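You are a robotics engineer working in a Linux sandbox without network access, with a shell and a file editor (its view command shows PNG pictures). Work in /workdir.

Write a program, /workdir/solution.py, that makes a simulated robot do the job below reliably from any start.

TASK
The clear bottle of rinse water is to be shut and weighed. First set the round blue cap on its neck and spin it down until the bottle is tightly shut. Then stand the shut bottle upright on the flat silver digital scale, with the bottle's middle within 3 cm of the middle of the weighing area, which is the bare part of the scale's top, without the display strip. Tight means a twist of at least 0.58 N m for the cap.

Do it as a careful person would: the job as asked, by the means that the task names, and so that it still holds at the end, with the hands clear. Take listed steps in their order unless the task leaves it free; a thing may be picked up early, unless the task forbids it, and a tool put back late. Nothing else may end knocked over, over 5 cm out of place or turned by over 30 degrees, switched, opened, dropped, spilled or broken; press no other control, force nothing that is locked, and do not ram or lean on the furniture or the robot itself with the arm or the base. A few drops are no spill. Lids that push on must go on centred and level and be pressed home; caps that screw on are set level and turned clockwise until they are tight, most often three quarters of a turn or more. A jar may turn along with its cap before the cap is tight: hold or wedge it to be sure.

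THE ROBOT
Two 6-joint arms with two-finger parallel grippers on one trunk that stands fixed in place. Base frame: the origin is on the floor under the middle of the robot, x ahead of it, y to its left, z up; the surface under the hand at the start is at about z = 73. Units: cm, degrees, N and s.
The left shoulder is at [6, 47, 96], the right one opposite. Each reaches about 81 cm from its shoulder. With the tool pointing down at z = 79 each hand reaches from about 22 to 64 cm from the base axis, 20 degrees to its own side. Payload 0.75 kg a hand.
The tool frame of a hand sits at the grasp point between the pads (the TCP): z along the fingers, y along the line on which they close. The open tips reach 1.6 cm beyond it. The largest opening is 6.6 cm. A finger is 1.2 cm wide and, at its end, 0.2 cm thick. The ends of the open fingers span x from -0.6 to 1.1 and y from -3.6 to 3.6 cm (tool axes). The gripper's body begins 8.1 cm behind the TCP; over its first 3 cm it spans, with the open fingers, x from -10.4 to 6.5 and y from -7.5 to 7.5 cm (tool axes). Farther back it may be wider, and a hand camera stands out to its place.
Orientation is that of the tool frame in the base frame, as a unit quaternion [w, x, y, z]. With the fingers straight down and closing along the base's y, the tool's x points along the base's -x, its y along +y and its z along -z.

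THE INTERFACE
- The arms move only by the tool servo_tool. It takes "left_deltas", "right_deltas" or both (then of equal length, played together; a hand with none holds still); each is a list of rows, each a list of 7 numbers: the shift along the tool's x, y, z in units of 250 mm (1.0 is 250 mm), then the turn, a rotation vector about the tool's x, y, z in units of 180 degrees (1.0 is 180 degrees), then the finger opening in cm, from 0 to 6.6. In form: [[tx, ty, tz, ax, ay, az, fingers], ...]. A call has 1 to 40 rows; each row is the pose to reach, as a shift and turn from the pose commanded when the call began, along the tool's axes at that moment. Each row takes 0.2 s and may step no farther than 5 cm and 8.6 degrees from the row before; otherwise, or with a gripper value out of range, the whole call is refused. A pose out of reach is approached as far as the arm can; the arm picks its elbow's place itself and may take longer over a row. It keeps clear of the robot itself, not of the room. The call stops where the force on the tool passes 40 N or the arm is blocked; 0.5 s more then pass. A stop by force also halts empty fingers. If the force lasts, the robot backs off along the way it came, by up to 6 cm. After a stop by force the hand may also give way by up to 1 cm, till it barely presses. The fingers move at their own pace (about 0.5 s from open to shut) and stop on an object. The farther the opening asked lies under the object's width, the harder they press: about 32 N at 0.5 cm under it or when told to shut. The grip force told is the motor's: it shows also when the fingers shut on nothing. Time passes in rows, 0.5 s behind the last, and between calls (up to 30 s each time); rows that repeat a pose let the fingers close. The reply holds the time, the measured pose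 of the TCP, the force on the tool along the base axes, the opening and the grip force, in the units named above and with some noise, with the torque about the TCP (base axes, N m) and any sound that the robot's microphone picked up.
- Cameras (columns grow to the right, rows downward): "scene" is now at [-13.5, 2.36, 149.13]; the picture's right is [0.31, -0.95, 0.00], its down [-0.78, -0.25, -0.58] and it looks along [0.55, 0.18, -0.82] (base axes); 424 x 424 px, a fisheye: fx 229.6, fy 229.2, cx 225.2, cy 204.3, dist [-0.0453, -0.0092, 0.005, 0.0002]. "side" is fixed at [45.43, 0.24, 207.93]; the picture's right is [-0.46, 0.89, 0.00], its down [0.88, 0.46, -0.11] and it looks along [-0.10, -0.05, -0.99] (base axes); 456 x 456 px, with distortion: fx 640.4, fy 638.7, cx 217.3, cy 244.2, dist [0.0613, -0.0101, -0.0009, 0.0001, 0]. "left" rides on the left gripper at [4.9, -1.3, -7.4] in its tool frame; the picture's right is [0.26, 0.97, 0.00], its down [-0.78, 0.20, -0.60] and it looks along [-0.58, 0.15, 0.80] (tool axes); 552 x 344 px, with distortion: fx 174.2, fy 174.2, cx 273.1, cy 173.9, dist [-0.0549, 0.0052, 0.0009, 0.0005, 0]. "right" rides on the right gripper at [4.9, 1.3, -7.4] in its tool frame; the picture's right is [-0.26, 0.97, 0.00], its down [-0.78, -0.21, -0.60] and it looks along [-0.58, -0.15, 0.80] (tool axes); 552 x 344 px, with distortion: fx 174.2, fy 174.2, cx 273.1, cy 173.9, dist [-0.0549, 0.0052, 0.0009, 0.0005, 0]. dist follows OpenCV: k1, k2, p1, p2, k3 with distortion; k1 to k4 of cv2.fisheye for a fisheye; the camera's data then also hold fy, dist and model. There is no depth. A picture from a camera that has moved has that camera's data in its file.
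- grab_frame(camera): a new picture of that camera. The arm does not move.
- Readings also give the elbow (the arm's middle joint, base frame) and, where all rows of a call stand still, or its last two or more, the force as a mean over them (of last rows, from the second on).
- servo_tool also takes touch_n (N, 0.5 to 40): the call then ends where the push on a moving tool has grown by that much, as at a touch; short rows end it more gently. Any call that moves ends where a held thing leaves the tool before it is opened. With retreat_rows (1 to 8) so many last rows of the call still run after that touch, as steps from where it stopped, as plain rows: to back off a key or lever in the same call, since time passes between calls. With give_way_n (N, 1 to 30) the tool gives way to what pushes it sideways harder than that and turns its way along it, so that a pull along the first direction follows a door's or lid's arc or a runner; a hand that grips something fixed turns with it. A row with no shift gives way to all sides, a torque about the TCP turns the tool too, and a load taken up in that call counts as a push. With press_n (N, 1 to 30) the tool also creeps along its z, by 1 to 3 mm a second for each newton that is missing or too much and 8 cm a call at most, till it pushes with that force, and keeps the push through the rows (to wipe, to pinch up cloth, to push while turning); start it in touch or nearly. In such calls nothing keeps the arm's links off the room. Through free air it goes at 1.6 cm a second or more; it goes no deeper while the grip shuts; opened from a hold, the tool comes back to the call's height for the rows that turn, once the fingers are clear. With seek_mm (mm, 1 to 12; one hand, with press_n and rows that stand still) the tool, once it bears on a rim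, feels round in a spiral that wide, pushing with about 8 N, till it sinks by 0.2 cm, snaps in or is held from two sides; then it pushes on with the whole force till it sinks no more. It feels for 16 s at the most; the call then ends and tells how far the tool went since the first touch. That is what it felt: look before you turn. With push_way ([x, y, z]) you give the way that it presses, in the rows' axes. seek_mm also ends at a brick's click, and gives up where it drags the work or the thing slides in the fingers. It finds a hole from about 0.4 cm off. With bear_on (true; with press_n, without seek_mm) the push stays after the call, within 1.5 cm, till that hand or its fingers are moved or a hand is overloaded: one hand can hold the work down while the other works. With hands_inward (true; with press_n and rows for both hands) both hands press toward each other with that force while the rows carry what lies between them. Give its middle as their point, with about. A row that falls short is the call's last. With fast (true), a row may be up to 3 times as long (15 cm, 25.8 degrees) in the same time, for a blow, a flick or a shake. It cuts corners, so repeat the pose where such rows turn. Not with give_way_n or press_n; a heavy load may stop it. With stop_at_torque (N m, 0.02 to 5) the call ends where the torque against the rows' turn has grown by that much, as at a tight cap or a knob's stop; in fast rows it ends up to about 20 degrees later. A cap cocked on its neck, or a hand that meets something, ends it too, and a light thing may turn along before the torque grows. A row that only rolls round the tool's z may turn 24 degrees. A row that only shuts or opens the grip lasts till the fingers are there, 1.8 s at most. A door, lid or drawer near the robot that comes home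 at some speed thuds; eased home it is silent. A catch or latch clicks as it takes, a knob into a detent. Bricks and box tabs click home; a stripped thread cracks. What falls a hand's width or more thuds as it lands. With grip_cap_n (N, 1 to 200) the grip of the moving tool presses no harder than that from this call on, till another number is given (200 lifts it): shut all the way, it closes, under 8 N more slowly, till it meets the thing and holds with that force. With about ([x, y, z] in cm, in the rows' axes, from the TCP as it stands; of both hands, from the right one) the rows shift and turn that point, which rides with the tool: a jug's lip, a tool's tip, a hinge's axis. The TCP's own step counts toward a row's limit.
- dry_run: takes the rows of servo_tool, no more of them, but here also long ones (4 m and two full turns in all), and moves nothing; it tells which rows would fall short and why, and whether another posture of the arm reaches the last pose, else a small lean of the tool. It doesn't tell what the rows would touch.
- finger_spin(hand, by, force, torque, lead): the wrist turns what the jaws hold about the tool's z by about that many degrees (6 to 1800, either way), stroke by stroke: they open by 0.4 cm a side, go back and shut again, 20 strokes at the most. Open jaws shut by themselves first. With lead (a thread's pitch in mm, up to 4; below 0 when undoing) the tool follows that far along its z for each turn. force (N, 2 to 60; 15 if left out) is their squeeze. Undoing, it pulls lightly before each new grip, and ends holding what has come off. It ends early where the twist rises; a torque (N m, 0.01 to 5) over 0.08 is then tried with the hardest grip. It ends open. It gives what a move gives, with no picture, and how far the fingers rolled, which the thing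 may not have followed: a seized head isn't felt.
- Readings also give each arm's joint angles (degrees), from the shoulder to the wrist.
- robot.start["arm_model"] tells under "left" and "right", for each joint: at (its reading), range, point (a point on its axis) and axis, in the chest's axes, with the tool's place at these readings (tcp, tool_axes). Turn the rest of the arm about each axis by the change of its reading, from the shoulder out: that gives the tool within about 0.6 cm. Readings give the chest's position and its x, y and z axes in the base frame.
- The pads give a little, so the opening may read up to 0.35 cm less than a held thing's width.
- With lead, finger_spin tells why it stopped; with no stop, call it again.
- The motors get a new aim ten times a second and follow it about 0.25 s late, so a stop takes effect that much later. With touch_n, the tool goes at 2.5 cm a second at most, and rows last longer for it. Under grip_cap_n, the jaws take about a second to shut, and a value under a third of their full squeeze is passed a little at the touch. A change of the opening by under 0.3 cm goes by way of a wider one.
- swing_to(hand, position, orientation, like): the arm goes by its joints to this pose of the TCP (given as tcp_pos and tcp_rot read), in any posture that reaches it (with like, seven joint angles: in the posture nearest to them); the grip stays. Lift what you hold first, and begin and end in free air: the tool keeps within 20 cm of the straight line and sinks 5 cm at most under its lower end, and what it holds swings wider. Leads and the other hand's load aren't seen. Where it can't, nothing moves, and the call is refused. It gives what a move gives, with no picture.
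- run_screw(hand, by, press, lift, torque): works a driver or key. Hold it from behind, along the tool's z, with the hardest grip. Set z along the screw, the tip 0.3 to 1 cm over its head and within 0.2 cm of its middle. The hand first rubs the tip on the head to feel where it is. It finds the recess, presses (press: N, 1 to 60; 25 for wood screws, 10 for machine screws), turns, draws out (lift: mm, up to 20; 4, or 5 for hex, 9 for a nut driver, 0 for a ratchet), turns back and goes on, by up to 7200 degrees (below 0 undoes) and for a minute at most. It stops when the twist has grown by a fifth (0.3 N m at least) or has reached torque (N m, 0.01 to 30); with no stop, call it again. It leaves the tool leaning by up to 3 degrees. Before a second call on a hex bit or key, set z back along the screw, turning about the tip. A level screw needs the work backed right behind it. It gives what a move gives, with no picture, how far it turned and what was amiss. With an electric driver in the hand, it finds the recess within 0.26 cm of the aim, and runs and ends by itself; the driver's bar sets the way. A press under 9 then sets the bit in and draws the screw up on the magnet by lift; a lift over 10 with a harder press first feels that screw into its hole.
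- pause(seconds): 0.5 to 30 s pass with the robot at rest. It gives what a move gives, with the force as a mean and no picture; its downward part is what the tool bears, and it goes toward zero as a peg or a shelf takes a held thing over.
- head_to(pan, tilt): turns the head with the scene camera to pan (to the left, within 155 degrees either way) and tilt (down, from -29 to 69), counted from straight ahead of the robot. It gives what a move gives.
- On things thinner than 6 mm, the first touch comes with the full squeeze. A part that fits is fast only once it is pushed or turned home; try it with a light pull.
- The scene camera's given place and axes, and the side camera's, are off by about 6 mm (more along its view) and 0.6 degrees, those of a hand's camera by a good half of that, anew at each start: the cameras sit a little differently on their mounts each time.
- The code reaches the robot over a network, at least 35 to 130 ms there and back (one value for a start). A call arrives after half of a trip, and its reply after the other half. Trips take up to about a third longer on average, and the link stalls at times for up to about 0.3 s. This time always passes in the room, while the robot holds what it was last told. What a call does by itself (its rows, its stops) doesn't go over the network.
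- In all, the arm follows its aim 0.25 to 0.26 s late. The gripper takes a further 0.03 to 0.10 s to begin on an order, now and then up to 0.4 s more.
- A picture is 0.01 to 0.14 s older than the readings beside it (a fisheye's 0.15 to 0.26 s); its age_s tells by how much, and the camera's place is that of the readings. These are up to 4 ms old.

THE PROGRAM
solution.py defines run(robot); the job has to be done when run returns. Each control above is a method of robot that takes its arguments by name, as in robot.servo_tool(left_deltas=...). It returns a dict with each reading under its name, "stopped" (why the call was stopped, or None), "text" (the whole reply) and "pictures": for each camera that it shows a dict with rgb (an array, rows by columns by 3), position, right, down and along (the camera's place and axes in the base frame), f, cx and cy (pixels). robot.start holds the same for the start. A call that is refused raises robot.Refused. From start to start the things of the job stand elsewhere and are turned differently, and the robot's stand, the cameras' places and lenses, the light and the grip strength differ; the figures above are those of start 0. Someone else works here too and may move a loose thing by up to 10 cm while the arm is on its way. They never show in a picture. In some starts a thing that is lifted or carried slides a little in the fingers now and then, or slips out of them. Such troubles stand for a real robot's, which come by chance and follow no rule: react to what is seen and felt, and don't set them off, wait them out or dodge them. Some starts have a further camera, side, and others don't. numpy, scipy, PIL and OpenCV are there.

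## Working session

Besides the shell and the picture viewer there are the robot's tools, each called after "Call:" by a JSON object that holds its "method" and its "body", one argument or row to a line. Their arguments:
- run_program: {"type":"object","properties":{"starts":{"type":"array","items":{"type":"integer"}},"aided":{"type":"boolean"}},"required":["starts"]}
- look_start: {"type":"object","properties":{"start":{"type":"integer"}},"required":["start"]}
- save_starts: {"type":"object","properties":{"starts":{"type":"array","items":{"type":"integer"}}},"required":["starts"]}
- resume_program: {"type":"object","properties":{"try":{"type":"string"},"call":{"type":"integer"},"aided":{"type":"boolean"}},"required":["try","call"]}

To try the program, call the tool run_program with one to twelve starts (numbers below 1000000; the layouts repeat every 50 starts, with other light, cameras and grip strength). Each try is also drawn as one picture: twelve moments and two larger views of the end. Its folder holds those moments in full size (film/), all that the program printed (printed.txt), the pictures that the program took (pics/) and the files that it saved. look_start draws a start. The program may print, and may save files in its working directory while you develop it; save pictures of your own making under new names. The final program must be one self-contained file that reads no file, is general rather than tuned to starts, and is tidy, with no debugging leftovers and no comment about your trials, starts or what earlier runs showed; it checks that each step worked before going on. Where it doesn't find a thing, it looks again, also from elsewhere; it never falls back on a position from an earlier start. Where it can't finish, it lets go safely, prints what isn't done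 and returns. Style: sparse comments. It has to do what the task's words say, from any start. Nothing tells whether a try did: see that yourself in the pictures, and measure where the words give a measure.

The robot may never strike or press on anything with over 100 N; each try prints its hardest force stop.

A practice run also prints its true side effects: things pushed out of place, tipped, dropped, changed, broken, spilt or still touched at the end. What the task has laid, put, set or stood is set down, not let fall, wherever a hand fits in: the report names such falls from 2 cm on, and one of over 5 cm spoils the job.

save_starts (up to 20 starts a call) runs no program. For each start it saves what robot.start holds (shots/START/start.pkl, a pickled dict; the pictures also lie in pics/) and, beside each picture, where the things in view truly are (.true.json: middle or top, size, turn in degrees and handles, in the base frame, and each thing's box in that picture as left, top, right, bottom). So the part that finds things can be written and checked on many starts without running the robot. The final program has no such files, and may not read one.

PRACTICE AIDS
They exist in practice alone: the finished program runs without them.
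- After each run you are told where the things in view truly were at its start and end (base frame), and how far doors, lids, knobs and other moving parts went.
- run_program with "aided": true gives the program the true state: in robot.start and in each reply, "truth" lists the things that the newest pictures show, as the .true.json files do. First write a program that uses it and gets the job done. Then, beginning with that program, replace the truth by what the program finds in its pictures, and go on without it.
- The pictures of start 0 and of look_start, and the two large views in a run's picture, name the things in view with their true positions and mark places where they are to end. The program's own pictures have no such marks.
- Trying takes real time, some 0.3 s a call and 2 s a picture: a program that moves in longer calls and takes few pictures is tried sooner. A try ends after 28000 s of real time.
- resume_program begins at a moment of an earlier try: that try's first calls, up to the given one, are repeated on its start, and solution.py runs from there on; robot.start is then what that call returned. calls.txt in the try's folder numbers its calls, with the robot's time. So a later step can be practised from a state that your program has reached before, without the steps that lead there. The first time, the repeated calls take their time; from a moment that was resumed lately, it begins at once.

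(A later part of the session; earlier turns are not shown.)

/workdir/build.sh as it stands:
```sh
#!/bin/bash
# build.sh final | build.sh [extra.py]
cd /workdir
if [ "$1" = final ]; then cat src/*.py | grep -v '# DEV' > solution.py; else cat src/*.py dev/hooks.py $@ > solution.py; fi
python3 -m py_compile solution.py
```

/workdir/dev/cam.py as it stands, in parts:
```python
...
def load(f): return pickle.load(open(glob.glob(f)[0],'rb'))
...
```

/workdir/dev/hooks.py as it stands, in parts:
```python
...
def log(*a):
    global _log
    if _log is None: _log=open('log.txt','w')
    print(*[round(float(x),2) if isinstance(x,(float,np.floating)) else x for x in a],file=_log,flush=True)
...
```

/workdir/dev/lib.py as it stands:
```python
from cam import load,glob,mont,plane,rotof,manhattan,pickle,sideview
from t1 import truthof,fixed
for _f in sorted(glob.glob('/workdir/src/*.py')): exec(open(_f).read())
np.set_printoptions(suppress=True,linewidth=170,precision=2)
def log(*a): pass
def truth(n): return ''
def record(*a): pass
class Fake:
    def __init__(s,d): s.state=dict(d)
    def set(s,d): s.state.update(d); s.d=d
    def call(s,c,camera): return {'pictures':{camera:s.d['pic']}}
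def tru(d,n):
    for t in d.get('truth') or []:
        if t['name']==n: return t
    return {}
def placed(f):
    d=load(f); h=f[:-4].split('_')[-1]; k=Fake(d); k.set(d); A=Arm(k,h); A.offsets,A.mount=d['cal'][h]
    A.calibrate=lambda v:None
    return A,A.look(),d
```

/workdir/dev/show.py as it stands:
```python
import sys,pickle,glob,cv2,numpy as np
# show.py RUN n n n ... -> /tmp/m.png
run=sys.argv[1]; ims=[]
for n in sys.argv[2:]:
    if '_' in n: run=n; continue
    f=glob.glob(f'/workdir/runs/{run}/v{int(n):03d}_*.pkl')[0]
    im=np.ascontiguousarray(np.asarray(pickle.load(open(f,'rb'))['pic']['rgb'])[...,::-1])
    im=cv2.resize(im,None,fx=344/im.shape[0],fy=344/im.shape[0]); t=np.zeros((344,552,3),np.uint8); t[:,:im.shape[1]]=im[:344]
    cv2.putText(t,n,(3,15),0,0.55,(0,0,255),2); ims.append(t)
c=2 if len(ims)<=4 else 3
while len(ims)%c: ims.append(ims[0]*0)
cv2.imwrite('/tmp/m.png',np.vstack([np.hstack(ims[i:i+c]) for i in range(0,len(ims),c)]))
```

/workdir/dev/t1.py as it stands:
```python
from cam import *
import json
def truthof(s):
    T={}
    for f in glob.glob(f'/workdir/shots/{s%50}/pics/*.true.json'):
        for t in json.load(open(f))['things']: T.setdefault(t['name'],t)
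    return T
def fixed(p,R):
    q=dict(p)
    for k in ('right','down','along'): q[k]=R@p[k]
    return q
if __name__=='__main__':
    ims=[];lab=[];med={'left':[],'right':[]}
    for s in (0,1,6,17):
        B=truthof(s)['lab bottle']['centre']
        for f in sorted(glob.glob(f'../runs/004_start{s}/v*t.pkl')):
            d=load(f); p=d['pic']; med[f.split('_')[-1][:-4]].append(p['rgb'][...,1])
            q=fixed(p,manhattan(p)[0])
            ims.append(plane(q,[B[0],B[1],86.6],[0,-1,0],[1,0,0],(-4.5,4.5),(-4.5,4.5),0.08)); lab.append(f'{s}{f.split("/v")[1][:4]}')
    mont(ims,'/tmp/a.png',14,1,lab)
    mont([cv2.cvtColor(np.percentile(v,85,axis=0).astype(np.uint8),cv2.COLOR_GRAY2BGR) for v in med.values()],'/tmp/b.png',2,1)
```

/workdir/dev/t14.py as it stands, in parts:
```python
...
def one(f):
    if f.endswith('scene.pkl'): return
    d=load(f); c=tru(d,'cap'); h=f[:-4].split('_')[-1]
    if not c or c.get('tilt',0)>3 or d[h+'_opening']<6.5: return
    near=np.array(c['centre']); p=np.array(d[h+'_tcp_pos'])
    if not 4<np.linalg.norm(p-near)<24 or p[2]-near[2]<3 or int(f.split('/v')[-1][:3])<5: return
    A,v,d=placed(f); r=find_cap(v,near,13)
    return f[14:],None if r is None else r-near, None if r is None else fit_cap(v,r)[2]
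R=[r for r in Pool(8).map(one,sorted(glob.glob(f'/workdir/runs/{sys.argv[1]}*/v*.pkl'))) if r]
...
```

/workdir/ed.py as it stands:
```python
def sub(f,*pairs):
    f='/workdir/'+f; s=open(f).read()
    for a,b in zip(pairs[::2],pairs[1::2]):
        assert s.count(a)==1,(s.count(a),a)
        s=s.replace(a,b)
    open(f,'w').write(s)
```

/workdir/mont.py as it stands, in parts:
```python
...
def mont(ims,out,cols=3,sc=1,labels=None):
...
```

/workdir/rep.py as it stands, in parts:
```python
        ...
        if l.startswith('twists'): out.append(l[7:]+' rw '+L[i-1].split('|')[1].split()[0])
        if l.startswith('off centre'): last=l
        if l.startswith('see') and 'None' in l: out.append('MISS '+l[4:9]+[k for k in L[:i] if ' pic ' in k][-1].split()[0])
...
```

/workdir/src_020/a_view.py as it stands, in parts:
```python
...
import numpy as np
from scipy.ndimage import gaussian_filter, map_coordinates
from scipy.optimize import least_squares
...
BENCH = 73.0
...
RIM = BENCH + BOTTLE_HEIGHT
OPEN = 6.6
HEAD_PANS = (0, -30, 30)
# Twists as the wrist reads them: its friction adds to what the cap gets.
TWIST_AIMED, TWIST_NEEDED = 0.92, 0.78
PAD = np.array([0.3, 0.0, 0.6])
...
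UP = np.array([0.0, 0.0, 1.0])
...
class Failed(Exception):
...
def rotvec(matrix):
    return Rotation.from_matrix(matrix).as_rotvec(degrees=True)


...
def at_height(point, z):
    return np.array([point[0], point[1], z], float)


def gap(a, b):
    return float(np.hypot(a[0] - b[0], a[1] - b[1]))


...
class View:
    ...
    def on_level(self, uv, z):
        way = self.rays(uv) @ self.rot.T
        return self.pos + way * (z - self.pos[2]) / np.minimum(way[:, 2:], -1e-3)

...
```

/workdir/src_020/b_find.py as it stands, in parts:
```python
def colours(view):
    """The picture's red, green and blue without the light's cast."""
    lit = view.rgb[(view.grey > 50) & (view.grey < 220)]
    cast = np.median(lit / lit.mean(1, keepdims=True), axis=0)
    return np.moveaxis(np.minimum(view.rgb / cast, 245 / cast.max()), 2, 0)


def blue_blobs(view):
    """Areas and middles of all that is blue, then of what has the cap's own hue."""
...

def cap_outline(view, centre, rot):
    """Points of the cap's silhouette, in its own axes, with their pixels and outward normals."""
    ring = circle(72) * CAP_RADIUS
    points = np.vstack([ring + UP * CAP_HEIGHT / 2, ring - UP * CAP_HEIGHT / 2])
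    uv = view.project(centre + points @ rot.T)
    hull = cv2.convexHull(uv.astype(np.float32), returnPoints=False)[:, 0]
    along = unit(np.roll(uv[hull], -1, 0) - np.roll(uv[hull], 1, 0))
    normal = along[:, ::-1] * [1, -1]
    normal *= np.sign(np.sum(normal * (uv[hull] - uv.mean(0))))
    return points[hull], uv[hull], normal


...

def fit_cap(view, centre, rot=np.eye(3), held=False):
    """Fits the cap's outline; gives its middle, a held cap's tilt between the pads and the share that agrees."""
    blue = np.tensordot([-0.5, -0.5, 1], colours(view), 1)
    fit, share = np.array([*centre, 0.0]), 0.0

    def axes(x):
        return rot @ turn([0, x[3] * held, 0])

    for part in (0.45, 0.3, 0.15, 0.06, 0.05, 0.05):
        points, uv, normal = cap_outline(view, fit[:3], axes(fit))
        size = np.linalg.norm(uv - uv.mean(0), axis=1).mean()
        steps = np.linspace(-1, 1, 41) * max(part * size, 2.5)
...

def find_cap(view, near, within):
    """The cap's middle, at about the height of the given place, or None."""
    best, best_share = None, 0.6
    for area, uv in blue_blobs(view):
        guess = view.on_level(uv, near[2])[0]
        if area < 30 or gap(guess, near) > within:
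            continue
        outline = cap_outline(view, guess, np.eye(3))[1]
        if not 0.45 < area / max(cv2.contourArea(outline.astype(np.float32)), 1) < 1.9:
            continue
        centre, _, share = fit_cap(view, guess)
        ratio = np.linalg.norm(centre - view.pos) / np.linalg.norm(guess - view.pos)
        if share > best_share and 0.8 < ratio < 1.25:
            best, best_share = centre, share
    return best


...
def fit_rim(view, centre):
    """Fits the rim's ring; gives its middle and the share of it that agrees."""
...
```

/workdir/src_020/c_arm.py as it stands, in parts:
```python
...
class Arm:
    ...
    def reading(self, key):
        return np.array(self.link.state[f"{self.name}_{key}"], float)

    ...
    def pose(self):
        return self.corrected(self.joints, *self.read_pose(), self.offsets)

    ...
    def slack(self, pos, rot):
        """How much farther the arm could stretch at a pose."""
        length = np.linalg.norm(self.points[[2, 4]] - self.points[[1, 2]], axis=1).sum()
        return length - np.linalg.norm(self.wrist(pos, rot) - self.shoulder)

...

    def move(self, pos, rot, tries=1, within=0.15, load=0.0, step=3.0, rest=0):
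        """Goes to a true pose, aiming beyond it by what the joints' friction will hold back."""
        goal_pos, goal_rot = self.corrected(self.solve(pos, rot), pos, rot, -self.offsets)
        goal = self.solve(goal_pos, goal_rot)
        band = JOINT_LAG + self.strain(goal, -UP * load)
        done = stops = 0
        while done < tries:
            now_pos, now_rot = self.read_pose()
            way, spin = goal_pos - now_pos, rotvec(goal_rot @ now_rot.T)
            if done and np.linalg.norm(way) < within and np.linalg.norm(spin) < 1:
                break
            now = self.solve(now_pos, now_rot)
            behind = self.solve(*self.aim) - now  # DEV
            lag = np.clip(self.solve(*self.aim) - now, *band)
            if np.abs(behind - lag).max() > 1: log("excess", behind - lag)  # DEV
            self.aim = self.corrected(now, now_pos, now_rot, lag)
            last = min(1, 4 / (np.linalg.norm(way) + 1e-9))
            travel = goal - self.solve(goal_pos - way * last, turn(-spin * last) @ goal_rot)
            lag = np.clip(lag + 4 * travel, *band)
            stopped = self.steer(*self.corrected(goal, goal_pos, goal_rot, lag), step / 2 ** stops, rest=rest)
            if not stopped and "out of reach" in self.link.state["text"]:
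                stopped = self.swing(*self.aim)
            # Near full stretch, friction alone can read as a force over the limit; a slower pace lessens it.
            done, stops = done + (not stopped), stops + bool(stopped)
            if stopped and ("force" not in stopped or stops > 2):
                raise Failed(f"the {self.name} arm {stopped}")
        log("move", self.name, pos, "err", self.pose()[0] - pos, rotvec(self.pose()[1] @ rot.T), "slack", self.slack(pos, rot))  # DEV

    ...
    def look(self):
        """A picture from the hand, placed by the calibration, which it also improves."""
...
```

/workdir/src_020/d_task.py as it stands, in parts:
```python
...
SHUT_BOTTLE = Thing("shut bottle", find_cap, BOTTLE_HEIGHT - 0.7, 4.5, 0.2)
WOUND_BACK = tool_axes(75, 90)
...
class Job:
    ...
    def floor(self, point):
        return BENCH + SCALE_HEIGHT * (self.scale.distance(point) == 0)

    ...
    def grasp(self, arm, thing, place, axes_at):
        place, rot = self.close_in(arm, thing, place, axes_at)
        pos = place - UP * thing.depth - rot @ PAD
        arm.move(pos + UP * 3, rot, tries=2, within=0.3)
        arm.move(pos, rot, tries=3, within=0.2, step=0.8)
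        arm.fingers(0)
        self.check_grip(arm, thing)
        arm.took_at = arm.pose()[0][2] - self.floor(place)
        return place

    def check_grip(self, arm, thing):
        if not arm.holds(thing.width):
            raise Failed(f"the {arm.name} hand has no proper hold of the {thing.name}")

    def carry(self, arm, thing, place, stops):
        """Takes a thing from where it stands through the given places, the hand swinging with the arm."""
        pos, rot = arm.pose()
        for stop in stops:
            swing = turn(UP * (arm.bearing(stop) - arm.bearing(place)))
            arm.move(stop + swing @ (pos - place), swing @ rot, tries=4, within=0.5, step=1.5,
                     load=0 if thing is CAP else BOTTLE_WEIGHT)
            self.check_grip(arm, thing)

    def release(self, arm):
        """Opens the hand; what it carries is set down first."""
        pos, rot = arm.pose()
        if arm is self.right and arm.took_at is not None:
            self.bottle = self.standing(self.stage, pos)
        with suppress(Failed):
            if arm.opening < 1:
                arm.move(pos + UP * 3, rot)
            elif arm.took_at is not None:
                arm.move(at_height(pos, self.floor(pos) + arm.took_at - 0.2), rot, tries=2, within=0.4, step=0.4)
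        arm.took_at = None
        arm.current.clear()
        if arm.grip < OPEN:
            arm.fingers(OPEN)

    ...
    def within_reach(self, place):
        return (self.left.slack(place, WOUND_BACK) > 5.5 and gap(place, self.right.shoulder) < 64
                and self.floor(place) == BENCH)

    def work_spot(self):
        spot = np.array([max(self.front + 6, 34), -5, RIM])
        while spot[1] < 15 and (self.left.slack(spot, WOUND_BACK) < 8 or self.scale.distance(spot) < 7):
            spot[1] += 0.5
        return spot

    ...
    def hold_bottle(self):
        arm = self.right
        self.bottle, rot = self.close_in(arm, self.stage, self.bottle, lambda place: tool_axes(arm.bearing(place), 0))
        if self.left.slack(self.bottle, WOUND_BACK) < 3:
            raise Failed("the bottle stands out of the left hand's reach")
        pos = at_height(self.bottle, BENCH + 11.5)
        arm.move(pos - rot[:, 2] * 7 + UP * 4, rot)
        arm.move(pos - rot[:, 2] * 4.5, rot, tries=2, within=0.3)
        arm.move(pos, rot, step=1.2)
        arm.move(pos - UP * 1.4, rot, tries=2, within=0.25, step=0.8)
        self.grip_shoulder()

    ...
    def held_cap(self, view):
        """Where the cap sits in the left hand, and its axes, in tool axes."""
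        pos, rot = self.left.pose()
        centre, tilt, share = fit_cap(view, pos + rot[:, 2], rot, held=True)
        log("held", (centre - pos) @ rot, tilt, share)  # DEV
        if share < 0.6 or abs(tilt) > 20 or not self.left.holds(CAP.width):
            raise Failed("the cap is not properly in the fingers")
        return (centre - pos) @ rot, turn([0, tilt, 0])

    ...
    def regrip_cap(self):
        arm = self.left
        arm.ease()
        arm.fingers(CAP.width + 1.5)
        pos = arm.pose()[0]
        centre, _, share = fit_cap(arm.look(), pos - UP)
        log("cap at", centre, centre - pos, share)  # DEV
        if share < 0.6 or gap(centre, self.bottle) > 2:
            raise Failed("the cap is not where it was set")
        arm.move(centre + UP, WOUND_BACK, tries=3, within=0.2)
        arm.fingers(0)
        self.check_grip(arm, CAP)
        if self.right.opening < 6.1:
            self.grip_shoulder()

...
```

View /tmp/m.png

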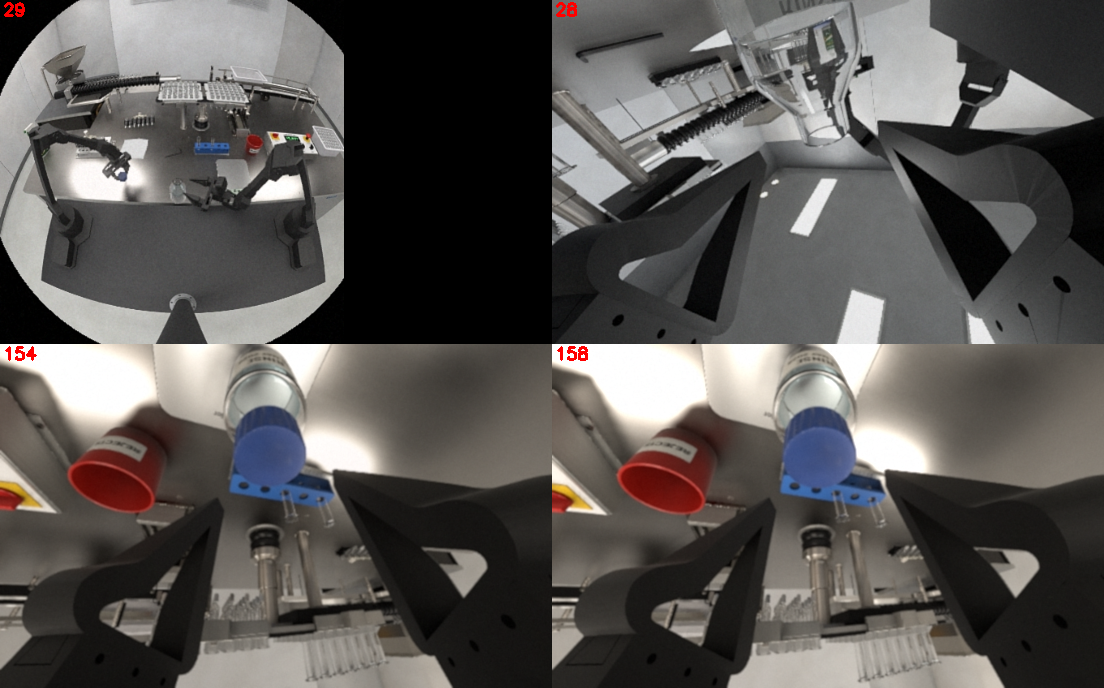

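```bash
cd /workdir; sed -E 's/ +/ /g' runs/021_start10/log.txt | sed -n '/#136 /,/#152 /p' | grep -v "^see\|^note" | cut -c1-330; cd dev; python3 - <<'E'
from lib import *
A,v,d=placed('/workdir/runs/021_start10/v154_right.pkl')
r,g,b=gaussian_filter(colours(v),(0,.8,.8)); h=(g-r)/(b-r)
print(h[70:150:6,245:300:8]); print([(a,u) for a,u in blue_blobs(v) if a>30])
for a,u in blue_blobs(v):
    if a>300:
        gs=v.on_level(u,87.7)[0]; print(a,cv2.contourArea(cap_outline(v,gs,np.eye(3))[1].astype(np.float32)),fit_cap(v,gs))
E
```

```text
 #136 t209.1 r [ 48.65 -19.32 89.83] j6 3.2 F [12.2, 10.6, -9.1] Mz -0.03 w 4.56 26.8 | 6.54 -0.01 -1.0 
 #137 t210.3 r [ 48.78 -19.36 89.86] j6 3.2 F [-10.3, -4.9, 2.1] Mz 0.11 w 4.56 27.0 | 6.54 0.0 -2.3 
 #138 t211.1 r [ 48.82 -19.34 89.86] j6 3.3 F [-6.2, -3.0, 8.8] Mz 0.02 w 4.56 26.8 | 6.54 0.02 -0.7 
 #139 t212.0 r [ 48.82 -19.33 89.86] j6 2.5 F [3.6, 3.4, 11.1] Mz -0.02 w 4.56 27.0 | 6.54 -0.02 -0.9 
move right [ 48.65 -19.48 89.04] err [0.18 0.15 0.83] [ 0.88 -0.85 -0.41] slack 28.57
#140 pic scene T[49.2, -19.1, 87.9] y-130.0 t12 T[50.3, -18.4, 82.0] y-75.0 t12
scale [ 49.38 -19.95 74.8 ] 0.9 T[49.4, -20.2, 74.8] y-91.0 tNone
#141 pic right T[49.2, -19.1, 87.9] y-130.0 t12 T[50.3, -18.4, 82.0] y-75.0 t12
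 #142 t214.7 r [ 49.24 -19.01 89.79] j6 3.0 F [-9.8, -4.7, 31.0] Mz -0.12 w 4.56 27.3 | 6.54 0.03 -0.2 
excess [0. 1.91 0. 0.36 0.19 0. ]
 #143 t217.1 r [ 49.3 -19.03 89.79] j6 3.0 F [0.1, -0.4, -1.7] Mz 0.04 w 4.53 27.5 | 6.54 -0.03 2.7 stopped in row 9 (right hand): the force on the tool passed its limit at 40 N (the readings are from after the stop); the commanded pose is now the measured one stops so far: 1, the hardest at 40 N
 #144 t220.7 r [ 49.27 -19. 89.79] j6 2.4 F [-0.5, 0.0, 9.1] Mz 0.01 w 4.56 26.8 | 6.54 -0.02 1.8 stops so far: 1, the hardest at 40 N
move right [ 48.81 -19.3 87.64] err [0.46 0.3 2.16] [ 1.59 -2.54 -0.16] slack 28.42
 #145 t221.7 r [ 48.95 -19.17 88.4 ] j6 2.4 F [2.8, 1.5, 4.5] Mz 0.03 w 6.6 0.0 | 6.54 0.03 1.6 stops so far: 1, the hardest at 40 N
 #146 t223.3 r [ 48.86 -19.2 92.15] j6 2.0 F [-4.1, -2.4, -11.3] Mz -0.06 w 6.6 0.0 | 6.54 0.0 1.0 stops so far: 1, the hardest at 40 N
move right [ 48.95 -19.17 92.4 ] err [-0.09 -0.03 -0.25] [-0.16 -0.01 0.02] slack 28.23
 #147 t224.6 r [ 45.78 -21.17 94.83] j6 2.0 F [11.1, 6.4, -8.3] Mz 0.1 w 6.6 0.1 | 6.54 -0.03 1.1 stops so far: 1, the hardest at 40 N
move right [ 45.75 -21.2 94.6 ] err [0.03 0.03 0.23] [ 0.06 -0.11 0.01] slack 31.72
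 #148 t226.2 r [ 43.79 -26.05 94.7 ] j6 -11.8 F [-1.9, 3.2, -9.9] Mz -0.06 w 6.6 0.1 | 6.54 0.01 0.8 right hand out of reach, approached as far as the arm can: row 4 (row 4: the arm can't take that pose from this posture; short by 1.0 cm and 4.0 degrees) stops so far: 1, the hardest at 40 N
 #149 t228.3 swing_to r {'hand': 'right', 'position': [38.20510320140124, -36.48735368540043, 96.94542315876107], 'like': [18.705151239254, -4.103117767781648, 0.0, 112.60246250398801, -1.19583237431984, 66.88911711054232, 2.951996593476205], 'orientation': [0.0417694552966691, -0.1400758077729037, 0.989257323037717, -0.00200736
move right [ 38. -36.18 96.6 ] err [-0.02 -0.03 -0.89] [-0.47 1.26 0.16] slack 22.55
#150 pic scene T[51.8, -17.5, 87.7] y-130.0 t0 T[51.8, -17.5, 81.6] y-75.0 t0
scale [ 49.21 -20.35 74.8 ] 0.92 T[49.4, -20.2, 74.8] y-91.0 tNone
 #151 t231.1 r [ 50.19 -18.81 99.32] j6 2.8 F [-18.9, -12.6, -7.0] Mz -0.01 w 6.6 0.1 | 6.54 0.01 1.0 stops so far: 1, the hardest at 40 N
move right [ 50.21 -18.67 99.52] err [-0.02 -0.14 -0.2 ] [-0.25 0.3 -0.12] slack 6.35
#152 pic right T[51.8, -17.5, 87.7] y-130.0 t0 T[51.8, -17.5, 81.6] y-75.0 t0
[[0.34 0.24 0.25 0.26 0.25 0.24 0.61]
 [0.23 0.24 0.25 0.25 0.23 0.25 0.24]
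 [0.23 0.25 0.25 0.26 0.25 0.25 0.22]
 [0.24 0.26 0.26 0.26 0.25 0.24 0.25]
 [0.25 0.26 0.27 0.26 0.26 0.24 0.24]
 [0.27 0.26 0.26 0.26 0.25 0.25 0.25]
 [0.26 0.26 0.26 0.25 0.25 0.25 0.24]
 [0.25 0.26 0.25 0.26 0.23 0.24 0.24]
 [0.26 0.25 0.25 0.25 0.25 0.25 0.24]
 [0.25 0.26 0.26 0.24 0.25 0.24 0.23]
 [0.26 0.25 0.25 0.25 0.24 0.24 0.24]
 [0.35 0.25 0.25 0.25 0.25 0.24 0.32]
 [0.34 0.38 0.31 0.3  0.35 0.37 0.37]
 [0.38 0.38 0.38 0.38 0.38 0.25 0.36]]
[(np.int32(6713), array([273.4 , 116.77])), (np.int32(4632), array([268.18, 103.59])), (np.int32(90), array([314.13, 137.3 ])), (np.int32(33), array([326.91, 142.03])), (np.int32(35), array([284.54, 150.63]))]
6713 3838.595268590667 (array([ 51.33, -17.62,  89.53]), np.float64(0.0), np.float64(0.44594594594594594))
4632 4536.9489216496295 (array([ 51.14, -17.64,  89.7 ]), np.float64(0.0), np.float64(0.43243243243243246))<stdin>:3: RuntimeWarning: invalid value encountered in divide
```

```bash
cd /workdir; sed -E 's/ +/ /g' runs/021_start10/log.txt | sed -n '/#12[3-5] pic/,/#136 /p' | grep -v "^see\|^note" | cut -c1-200 | tail -22; python3 dev/show.py 021_start10 141 194 021_start17 39 $(ls runs/021_start6/v*right.pkl | sed -n 5p | sed -E 's/.*v0*([0-9]+)_.*/021_start6 \1/') $(ls runs/021_start15/v*right.pkl | sed -n 5p | sed -E 's/.*v0*([0-9]+)_.*/021_start15 \1/') $(ls runs/021_start15/v*right.pkl | tail -2 | head -1 | sed -E 's/.*v0*([0-9]+)_.*/\1/')
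```

```text
Traceback (most recent call last):
  File "/workdir/dev/show.py", line 6, in <module>
    f=glob.glob(f'/workdir/runs/{run}/v{int(n):03d}_*.pkl')[0]
      ~~~~~~~~~~~~~~~~~~~~~~~~~~~~~~~~~~~~~~~~~~~~~~~~~~~~~^^^
IndexError: list index out of range
```

View /tmp/m.png

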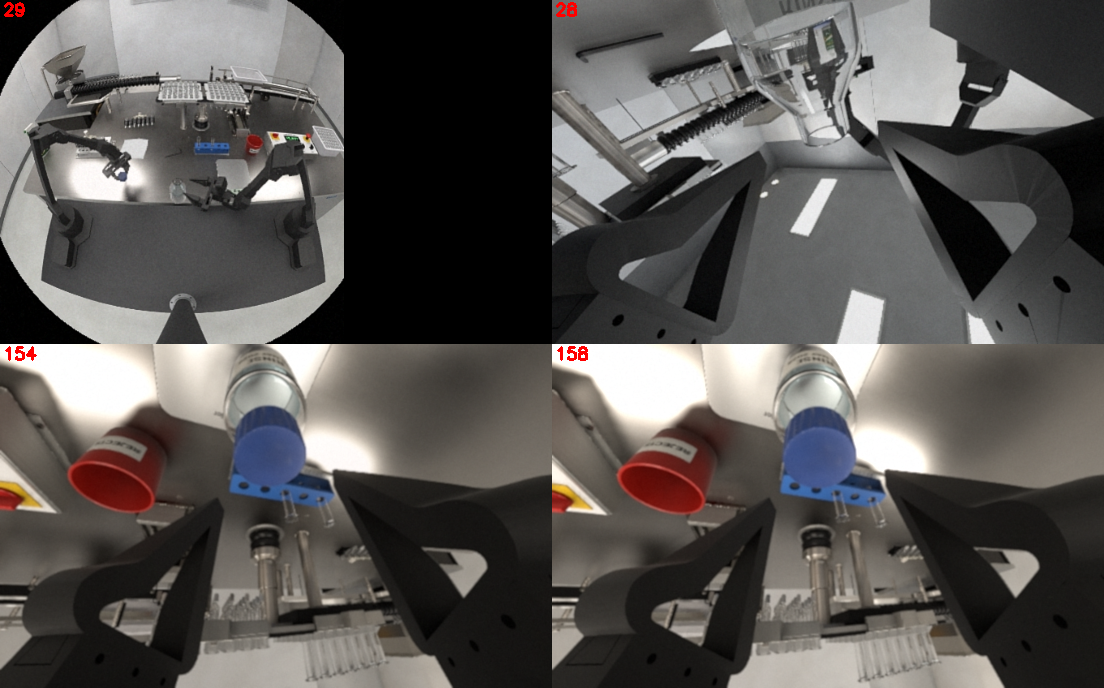

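```bash
cd /workdir; sed -E 's/ +/ /g' runs/021_start10/log.txt | sed -n '/#12[78] /,/#136 /p' | grep -v "^see\|^note\|^move" | cut -c1-160 | tail -12; cd dev; cat > t20.py <<'E'
from lib import *
import sys
ims=[]
for f in sorted(glob.glob(f'/workdir/runs/{sys.argv[1]}*/v*right.pkl')):
    d=load(f)
    if not 3<d['right_opening']<5: continue
    A,v,d=placed(f); pos,rot=A.pose(); b=tru(d,'lab bottle'); c=tru(d,'cap')
    if d['right_opening']>4.1:
        cen,tilt,share=fit_cap(v,pos+rot@PAD); e=cen-pos-rot@PAD; tz=c.get('centre',[0,0,0])[2]
    else:
        cen,share=fit_rim(v,pos+rot@PAD+UP*0.8); e=cen-pos-rot@PAD; tz=b['centre'][2]+6.8
    print(f[14:-10],d['right_opening'],'pitch %.0f'%np.degrees(np.arcsin(-rot[2,2])),'seen',e,'%.2f'%share,'true dz %.2f'%(tz-(pos+rot@PAD)[2]),'tilt',b.get('tilt'))
    if len(ims)<6: ims.append(v.rgb[:230,130:410,::-1].astype(np.uint8))
mont(ims,'/tmp/m.png',6)
E
python3 t20.py '02[01]'
```

```text
 #127 t195.4 r [40.22 9.22 87.79] j6 2.3 F [-0.6, -2.2, 4.0] Mz -0.08 w 4.56 26.7 | 6.54 0.04 -1.7 
 #128 t196.2 r [40.14 9.24 87.77] j6 4.2 F [0.9, 2.3, 5.1] Mz -0.05 w 4.56 26.9 | 6.54 -0.01 -1.7 
excess [ 0. 0.27 0. 0.91 0.14 -1.25]
 #129 t199.2 r [43.99 -3.4 87.78] j6 3.2 F [10.1, 13.1, -8.1] Mz 0.05 w 4.56 27.2 | 6.54 0.01 -1.5 
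 #130 t200.4 r [44.07 -3.6 87.78] j6 3.3 F [3.8, 8.2, 1.4] Mz -0.13 w 4.56 26.5 | 6.54 0.02 -1.1 
 #131 t201.2 r [44.09 -3.64 87.77] j6 3.2 F [5.2, 6.0, 6.7] Mz 0.04 w 4.56 27.7 | 6.54 0.0 -1.1 
 #132 t202.0 r [43.99 -3.53 87.79] j6 2.7 F [1.5, 3.2, 8.7] Mz -0.19 w 4.56 27.4 | 6.54 0.0 -1.6 
 #133 t203.6 r [43.7 -3.9 87.87] j6 1.8 F [8.4, 11.4, -9.4] Mz -0.08 w 4.56 27.0 | 6.54 0.04 -1.3 
 #134 t204.4 r [43.73 -3.95 87.92] j6 1.7 F [10.4, 11.2, -14.0] Mz 0.07 w 4.56 26.9 | 6.54 0.0 -1.5 
excess [ 0. -0.62 0. 0. -1.14 0.9 ]
 #135 t205.6 r [43.93 -3.81 88.73] j6 2.5 F [4.5, 6.5, -14.9] Mz -0.06 w 4.56 27.4 | 6.54 -0.02 -0.4 
 #136 t209.1 r [ 48.65 -19.32 89.83] j6 3.2 F [12.2, 10.6, -9.1] Mz -0.03 w 4.56 26.8 | 6.54 -0.01 -1.0 
020_start30/v032 3.74 pitch 65 seen [-0.12 -0.33  1.06] 0.22 true dz 0.95 tilt 1
020_start30/v224 4.49 pitch 64 seen [ 0.12 -0.09  0.6 ] 1.00 true dz 0.43 tilt 1
020_start5/v035 3.69 pitch 20 seen [0.28 0.55 0.95] 0.31 true dz 0.80 tilt 1
020_start5/v230 4.48 pitch 20 seen [0.55 0.13 0.56] 0.82 true dz 0.30 tilt 0
020_start7/v032 3.69 pitch 65 seen [-0.   0.   0.8] 0.00 true dz 0.95 tilt 1
020_start7/v219 4.52 pitch 65 seen [0.07 0.04 0.52] 0.93 true dz 0.41 tilt 1
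020_start8/v080 3.7 pitch 55 seen [ 0.  -0.   0.8] 0.00 true dz 0.70 tilt 1
020_start8/v274 4.46 pitch 60 seen [-0.15 -0.2   0.07] 0.97 true dz 0.05 tilt 0
021_start10/v035 3.6 pitch 21 seen [0.  0.  0.8] 0.00 true dz 1.07 tilt 1
021_start10/v141 4.56 pitch 19 seen [ 0.  0. -0.] 0.00 true dz -1.48 tilt 12
021_start10/v194 4.46 pitch 70 seen [-0.03 -0.05  0.25] 0.92 true dz 0.27 tilt 0
021_start11/v033 3.62 pitch 60 seen [-0.   0.   0.8] 0.00 true dz 0.87 tilt 0
021_start11/v136 4.45 pitch 60 seen [0.15 0.01 0.34] 0.97 true dz 0.36 tilt 0
021_start12/v035 3.72 pitch 60 seen [0.  0.  0.8] 0.00 true dz 0.89 tilt 0
021_start12/v134 4.46 pitch 60 seen [ 0.06 -0.03  0.31] 0.96 true dz 0.25 tilt 0
021_start14/v034 3.67 pitch 20 seen [1.07 1.76 1.26] 0.36 true dz 0.59 tilt 1
021_start14/v141 4.49 pitch 19 seen [0.54 0.14 0.51] 0.82 true dz 0.48 tilt 1
021_start15/v035 3.67 pitch 60 seen [0.  0.  0.8] 0.00 true dz 0.83 tilt 1
021_start15/v133 4.45 pitch 59 seen [-0.1  -0.03  0.48] 1.00 true dz 0.54 tilt 1
021_start16/v071 3.64 pitch 55 seen [ 0.  -0.   0.8] 0.00 true dz 0.88 tilt 0
021_start16/v170 4.52 pitch 60 seen [ 0.07 -0.04  0.58] 0.89 true dz 0.54 tilt 1
021_start17/v160 4.56 pitch 20 seen [0.49 0.12 0.43] 0.82 true dz 0.19 tilt 0
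021_start19/v033 3.64 pitch 66 seen [-0.  -0.   0.8] 0.00 true dz 1.35 tilt 0
021_start19/v129 4.46 pitch 65 seen [ 0.02 -0.12  0.28] 0.99 true dz 0.10 tilt 1
021_start20/v031 3.7 pitch 60 seen [ 0.16 -0.69  1.03] 0.25 true dz 0.96 tilt 1
021_start20/v129 4.58 pitch 60 seen [ 0.03 -0.04  0.5 ] 0.91 true dz 0.47 tilt 1
021_start6/v032 3.73 pitch 50 seen [ 0.  -0.   0.8] 0.00 true dz 0.88 tilt 1
021_start6/v130 4.58 pitch 65 seen [-0.04 -0.04  0.36] 1.00 true dz 0.33 tilt 1
021_start9/v036 3.72 pitch 60 seen [-0.  -0.   0.8] 0.00 true dz 0.91 tilt 0
021_start9/v139 4.56 pitch 60 seen [-0.09 -0.04  0.27] 1.00 true dz 0.14 tilt 0
```

View /tmp/m.png

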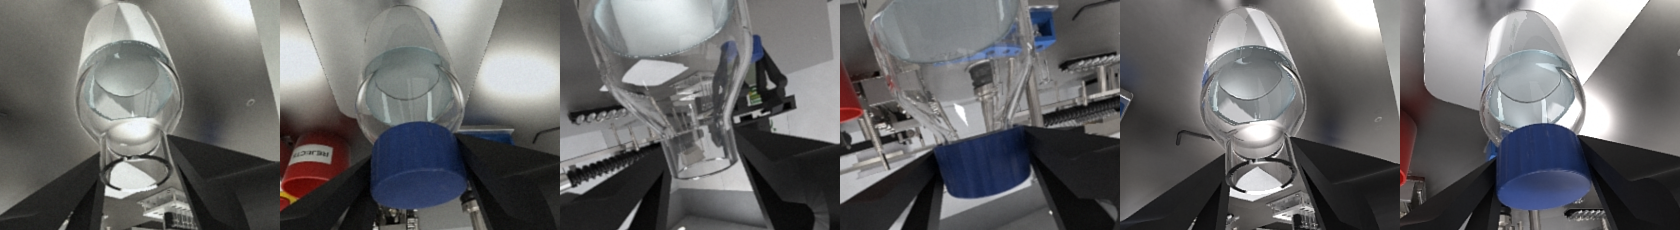

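```bash
cd /workdir; python3 - <<'E'
from ed import sub
s=open('src/b_find.py').read()
i=s.index('def cap_outline')
s='''def blue_maps(view):
    """How blue each pixel is, whatever the light's cast, and where: first for any blue, then for the cap's hue."""
    lit = view.rgb[(view.grey > 50) & (view.grey < 220)]
    cast = np.median(lit / lit.mean(1, keepdims=True), axis=0)
    colours = np.minimum(view.rgb / cast, 245 / cast.max())
    r, g, b = np.moveaxis(gaussian_filter(colours, (0.8, 0.8, 0)), 2, 0)
    blue, mask = colours @ [-0.5, -0.5, 1], b - (r + g) / 2 > np.maximum(14, 0.27 * b)
    greener = binary_dilation(binary_opening(mask & (g - r > 0.32 * (b - r))))
    return (blue, mask), (blue * ~greener, binary_opening(mask & ~greener))


'''+s[i:]
open('src/b_find.py','w').write(s)
sub('src/b_find.py','''def fit_cap(view, centre, rot=np.eye(3), held=False):''','''def fit_outline(view, blue, centre, rot=np.eye(3), held=False):''',
'''    blue = np.tensordot([-0.5, -0.5, 1], colours(view), 1)
''','',
'''def find_cap(view, near, within):''','''def fit_cap(view, guesses, **pose):
    fits = [fit_outline(view, blue, guess, **pose) for blue, _ in blue_maps(view) for guess in guesses]
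    return max(fits, key=lambda fit: fit[2])


def find_cap(view, near, within):''',
'''    for area, uv in blue_blobs(view):
        guess = view.on_level(uv, near[2])[0]
        if area < 30 or gap(guess, near) > within:
            continue
        outline = cap_outline(view, guess, np.eye(3))[1]
        if not 0.45 < area / max(cv2.contourArea(outline.astype(np.float32)), 1) < 1.9:
            continue
        centre, _, share = fit_cap(view, guess)
        ratio = np.linalg.norm(centre - view.pos) / np.linalg.norm(guess - view.pos)
        if share > best_share and 0.8 < ratio < 1.25:
            best, best_share = centre, share
''','''    for blue, mask in blue_maps(view):
        _, _, stats, middles = cv2.connectedComponentsWithStats(mask.astype(np.uint8))
        for area, uv in zip(stats[1:, cv2.CC_STAT_AREA], middles[1:]):
            guess = view.on_level(uv, near[2])[0]
            if area < 30 or gap(guess, near) > within:
                continue
            outline = cap_outline(view, guess, np.eye(3))[1]
            if not 0.45 < area / max(cv2.contourArea(outline.astype(np.float32)), 1) < 1.9:
                continue
            centre, _, share = fit_outline(view, blue, guess)
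            ratio = np.linalg.norm(centre - view.pos) / np.linalg.norm(guess - view.pos)
            if share > best_share and 0.8 < ratio < 1.25:
                best, best_share = centre, share
''')
sub('src/a_view.py','import gaussian_filter, map','import binary_dilation, binary_opening, gaussian_filter, map',
'''OPEN = 6.6
''','''OPEN = 6.6
# Any nearer, a level hand would meet the robot's own platform.
NEAREST_HOLD = 32.5
''')
sub('src/d_task.py','fit_cap(view, pos + rot[:, 2], rot, held=True)','fit_cap(view, [pos + rot[:, 2]], rot=rot, held=True)',
'fit_cap(arm.look(), pos - UP)','fit_cap(arm.look(), [pos - UP])',
'''            self.check_grip(arm, thing)

    def release''','''            self.check_grip(arm, thing)
            if thing is SHUT_BOTTLE:
                self.check_slide(arm, thing)

    def check_slide(self, arm, thing):
        view = arm.look()
        pos, rot = arm.pose()
        gripped = pos + rot @ PAD + UP * thing.depth
        centre, _, share = fit_cap(view, [gripped - UP * drop for drop in (0, 0.9, 1.8)])
        slid = gripped[2] - centre[2] if share > 0.4 else 1.2
        log("slid", slid, share)  # DEV
        if slid > 0.7:
            arm.took_at += slid
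            raise Failed("the bottle has slid in the fingers")

    def release''',
'''                arm.move(at_height(pos, self.floor(pos) + arm.took_at - 0.2), rot, tries=2, within=0.4, step=0.4)
''','''                down = at_height(pos, self.floor(pos) + arm.took_at - 0.2)
                arm.move(down, rot, step=0.4)
                if arm.pose()[0][2] > down[2] + 0.4 and arm.reading("force")[2] < 12:
                    arm.move(down, rot, step=0.4)
''',
'''                and self.floor(place) == BENCH)''','''                and place[0] > NEAREST_HOLD and self.floor(place) == BENCH)''',
'max(self.front + 6, 34)','max(self.front + 6, NEAREST_HOLD + 1.5)',
'''        if self.left.slack(self.bottle, WOUND_BACK) < 3:
            raise Failed("the bottle stands out of the left hand's reach")''','''        if self.left.slack(self.bottle, WOUND_BACK) < 3 or self.bottle[0] < NEAREST_HOLD - 1.5:
            raise Failed("the bottle stands where the two hands can't work on it")''')
sub('src/c_arm.py','''            if not stopped and "out of reach" in self.link.state["text"]:
''','''            if not stopped and "out of reach" in self.link.state["text"] and self.falls_short(pos, rot):
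''','''    def move(self, pos''','''    def falls_short(self, pos, rot):
        now_pos, now_rot = self.pose()
        return np.linalg.norm(now_pos - pos) > 1.5 or np.linalg.norm(rotvec(now_rot @ rot.T)) > 4

    def move(self, pos''')
E
grep -h "out of reach" runs/0[12]*/log.txt | sed -E 's/ +/ /g; s/F \[.*out of reach//' | cut -c1-220 | sort -u | head; cd dev; sed -i 's/fit_cap(v,r)/fit_cap(v,[r])/' t14.py; sed -i 's/fit_cap(v,pos+rot@PAD)/fit_cap(v,[pos+rot@PAD+UP*(0.2-k) for k in (0,.9,1.8)])/' t20.py;  python3 t14.py '02[01]' | tail; python3 t20.py 021_start1[04]
```

```text
 #106 t152.6 r [ 28.95 -22.3 94.82] j6 31.5 , approached as far as the arm can: row 7 (row 7: the arm can't take that pose from this posture; short by 2.6 cm and 7.0 degrees)
 #108 t154.3 r [ 28.78 -21.55 95.41] j6 31.8 , approached as far as the arm can: row 1 (row 1: the arm can't take that pose from this posture; short by 2.8 cm and 3.0 degrees)
 #115 t157.8 r [ 42.99 -17.97 94.66] j6 8.9 , approached as far as the arm can: row 7 (row 7: the arm can't take that pose from this posture; short by 2.5 cm and 6.0 degrees)
 #119 t190.2 r [25.13 -3.19 86.07] j6 -2.7 , approached as far as the arm can: row 2 (row 2: the arm would meet the robot's body; short by 0.7 cm and 0.0 degrees)
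 #122 t170.9 r [ 39.45 -19.63 93.2 ] j6 5.2 , approached as far as the arm can: row 6 (row 6: the arm can't take that pose from this posture; short by 0.9 cm and 2.0 degrees)
 #122 t198.5 r [ 40.87 -16.82 95.53] j6 8.7 , approached as far as the arm can: row 7 (row 7: the arm can't take that pose from this posture; short by 0.5 cm and 1.0 degrees) stops so far: 1, the hardest at 40 N
 #140 t227.8 r [ 36.48 -19.06 95.35] j6 7.3 , approached as far as the arm can: row 7 (row 7: the arm can't take that pose from this posture; short by 0.5 cm and 1.0 degrees)
 #141 t229.3 r [ 44.74 -11.22 88.73] j6 -12.6 , approached as far as the arm can: row 16 (row 16: the arm can't take that pose from this posture; short by 0.5 cm and 0.0 degrees)
 #144 t233.6 r [ 45.23 -16.05 88.86] j6 27.6 , approached as far as the arm can: row 2 (row 2: the arm can't take that pose from this posture; short by 0.6 cm and 0.0 degrees)
 #148 t226.2 r [ 43.79 -26.05 94.7 ] j6 -11.8 , approached as far as the arm can: row 4 (row 4: the arm can't take that pose from this posture; short by 1.0 cm and 4.0 degrees) stops so far: 1, the hardest at 40 N
020_start30/v013_left.pkl [-0.14 -0.46 -1.11] 0.918918918918919
020_start5/v048_right.pkl None None
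020_start7/v013_left.pkl [ 0.49 -0.15 -1.08] 0.9864864864864865
020_start7/v075_left.pkl [ 0.73 -0.09 -1.11] 0.918918918918919
021_start10/v013_left.pkl [-0.19 -0.3  -1.17] 0.8783783783783784
021_start10/v183_right.pkl [-0.18  0.08  0.29] 0.7567567567567568
021_start11/v013_left.pkl [-0.42 -0.35 -1.  ] 0.9864864864864865
021_start17/v013_left.pkl [ 0.69 -0.17 -1.01] 1.0
021_start20/v013_left.pkl [ 0.3   0.08 -0.91] 0.8513513513513513
134 133 [-0.06 -0.12  0.03] [0.34 0.28 0.39] 0.9755131070920543
021_start10/v035 3.6 pitch 21 seen [0.  0.  0.8] 0.00 true dz 1.07 tilt 1
021_start10/v141 4.56 pitch 19 seen [ 0.39 -0.19 -1.78] 0.62 true dz -1.48 tilt 12
021_start10/v194 4.46 pitch 70 seen [-0.03 -0.05  0.25] 0.96 true dz 0.27 tilt 0
021_start14/v034 3.67 pitch 20 seen [1.07 1.76 1.26] 0.36 true dz 0.59 tilt 1
021_start14/v141 4.49 pitch 19 seen [0.54 0.14 0.51] 0.82 true dz 0.48 tilt 1
```

```bash
cd /workdir; python3 - <<'E'
from ed import sub
sub('src/d_task.py','''        slid = gripped[2] - centre[2] if share > 0.4 else 1.2
''','''        slid = gripped[2] - centre[2]
''','if slid > 0.7:','if share > 0.4 and slid > 0.7:')
sub('rep.py',"        if l.startswith('off centre')","        if l.startswith('slid') and (abs(float(l.split()[1]))>0.45 or float(l.split()[2])<0.7): out.append(l)\n        if l.startswith('off centre')")
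E
./build.sh
```

```text
(no output)
```

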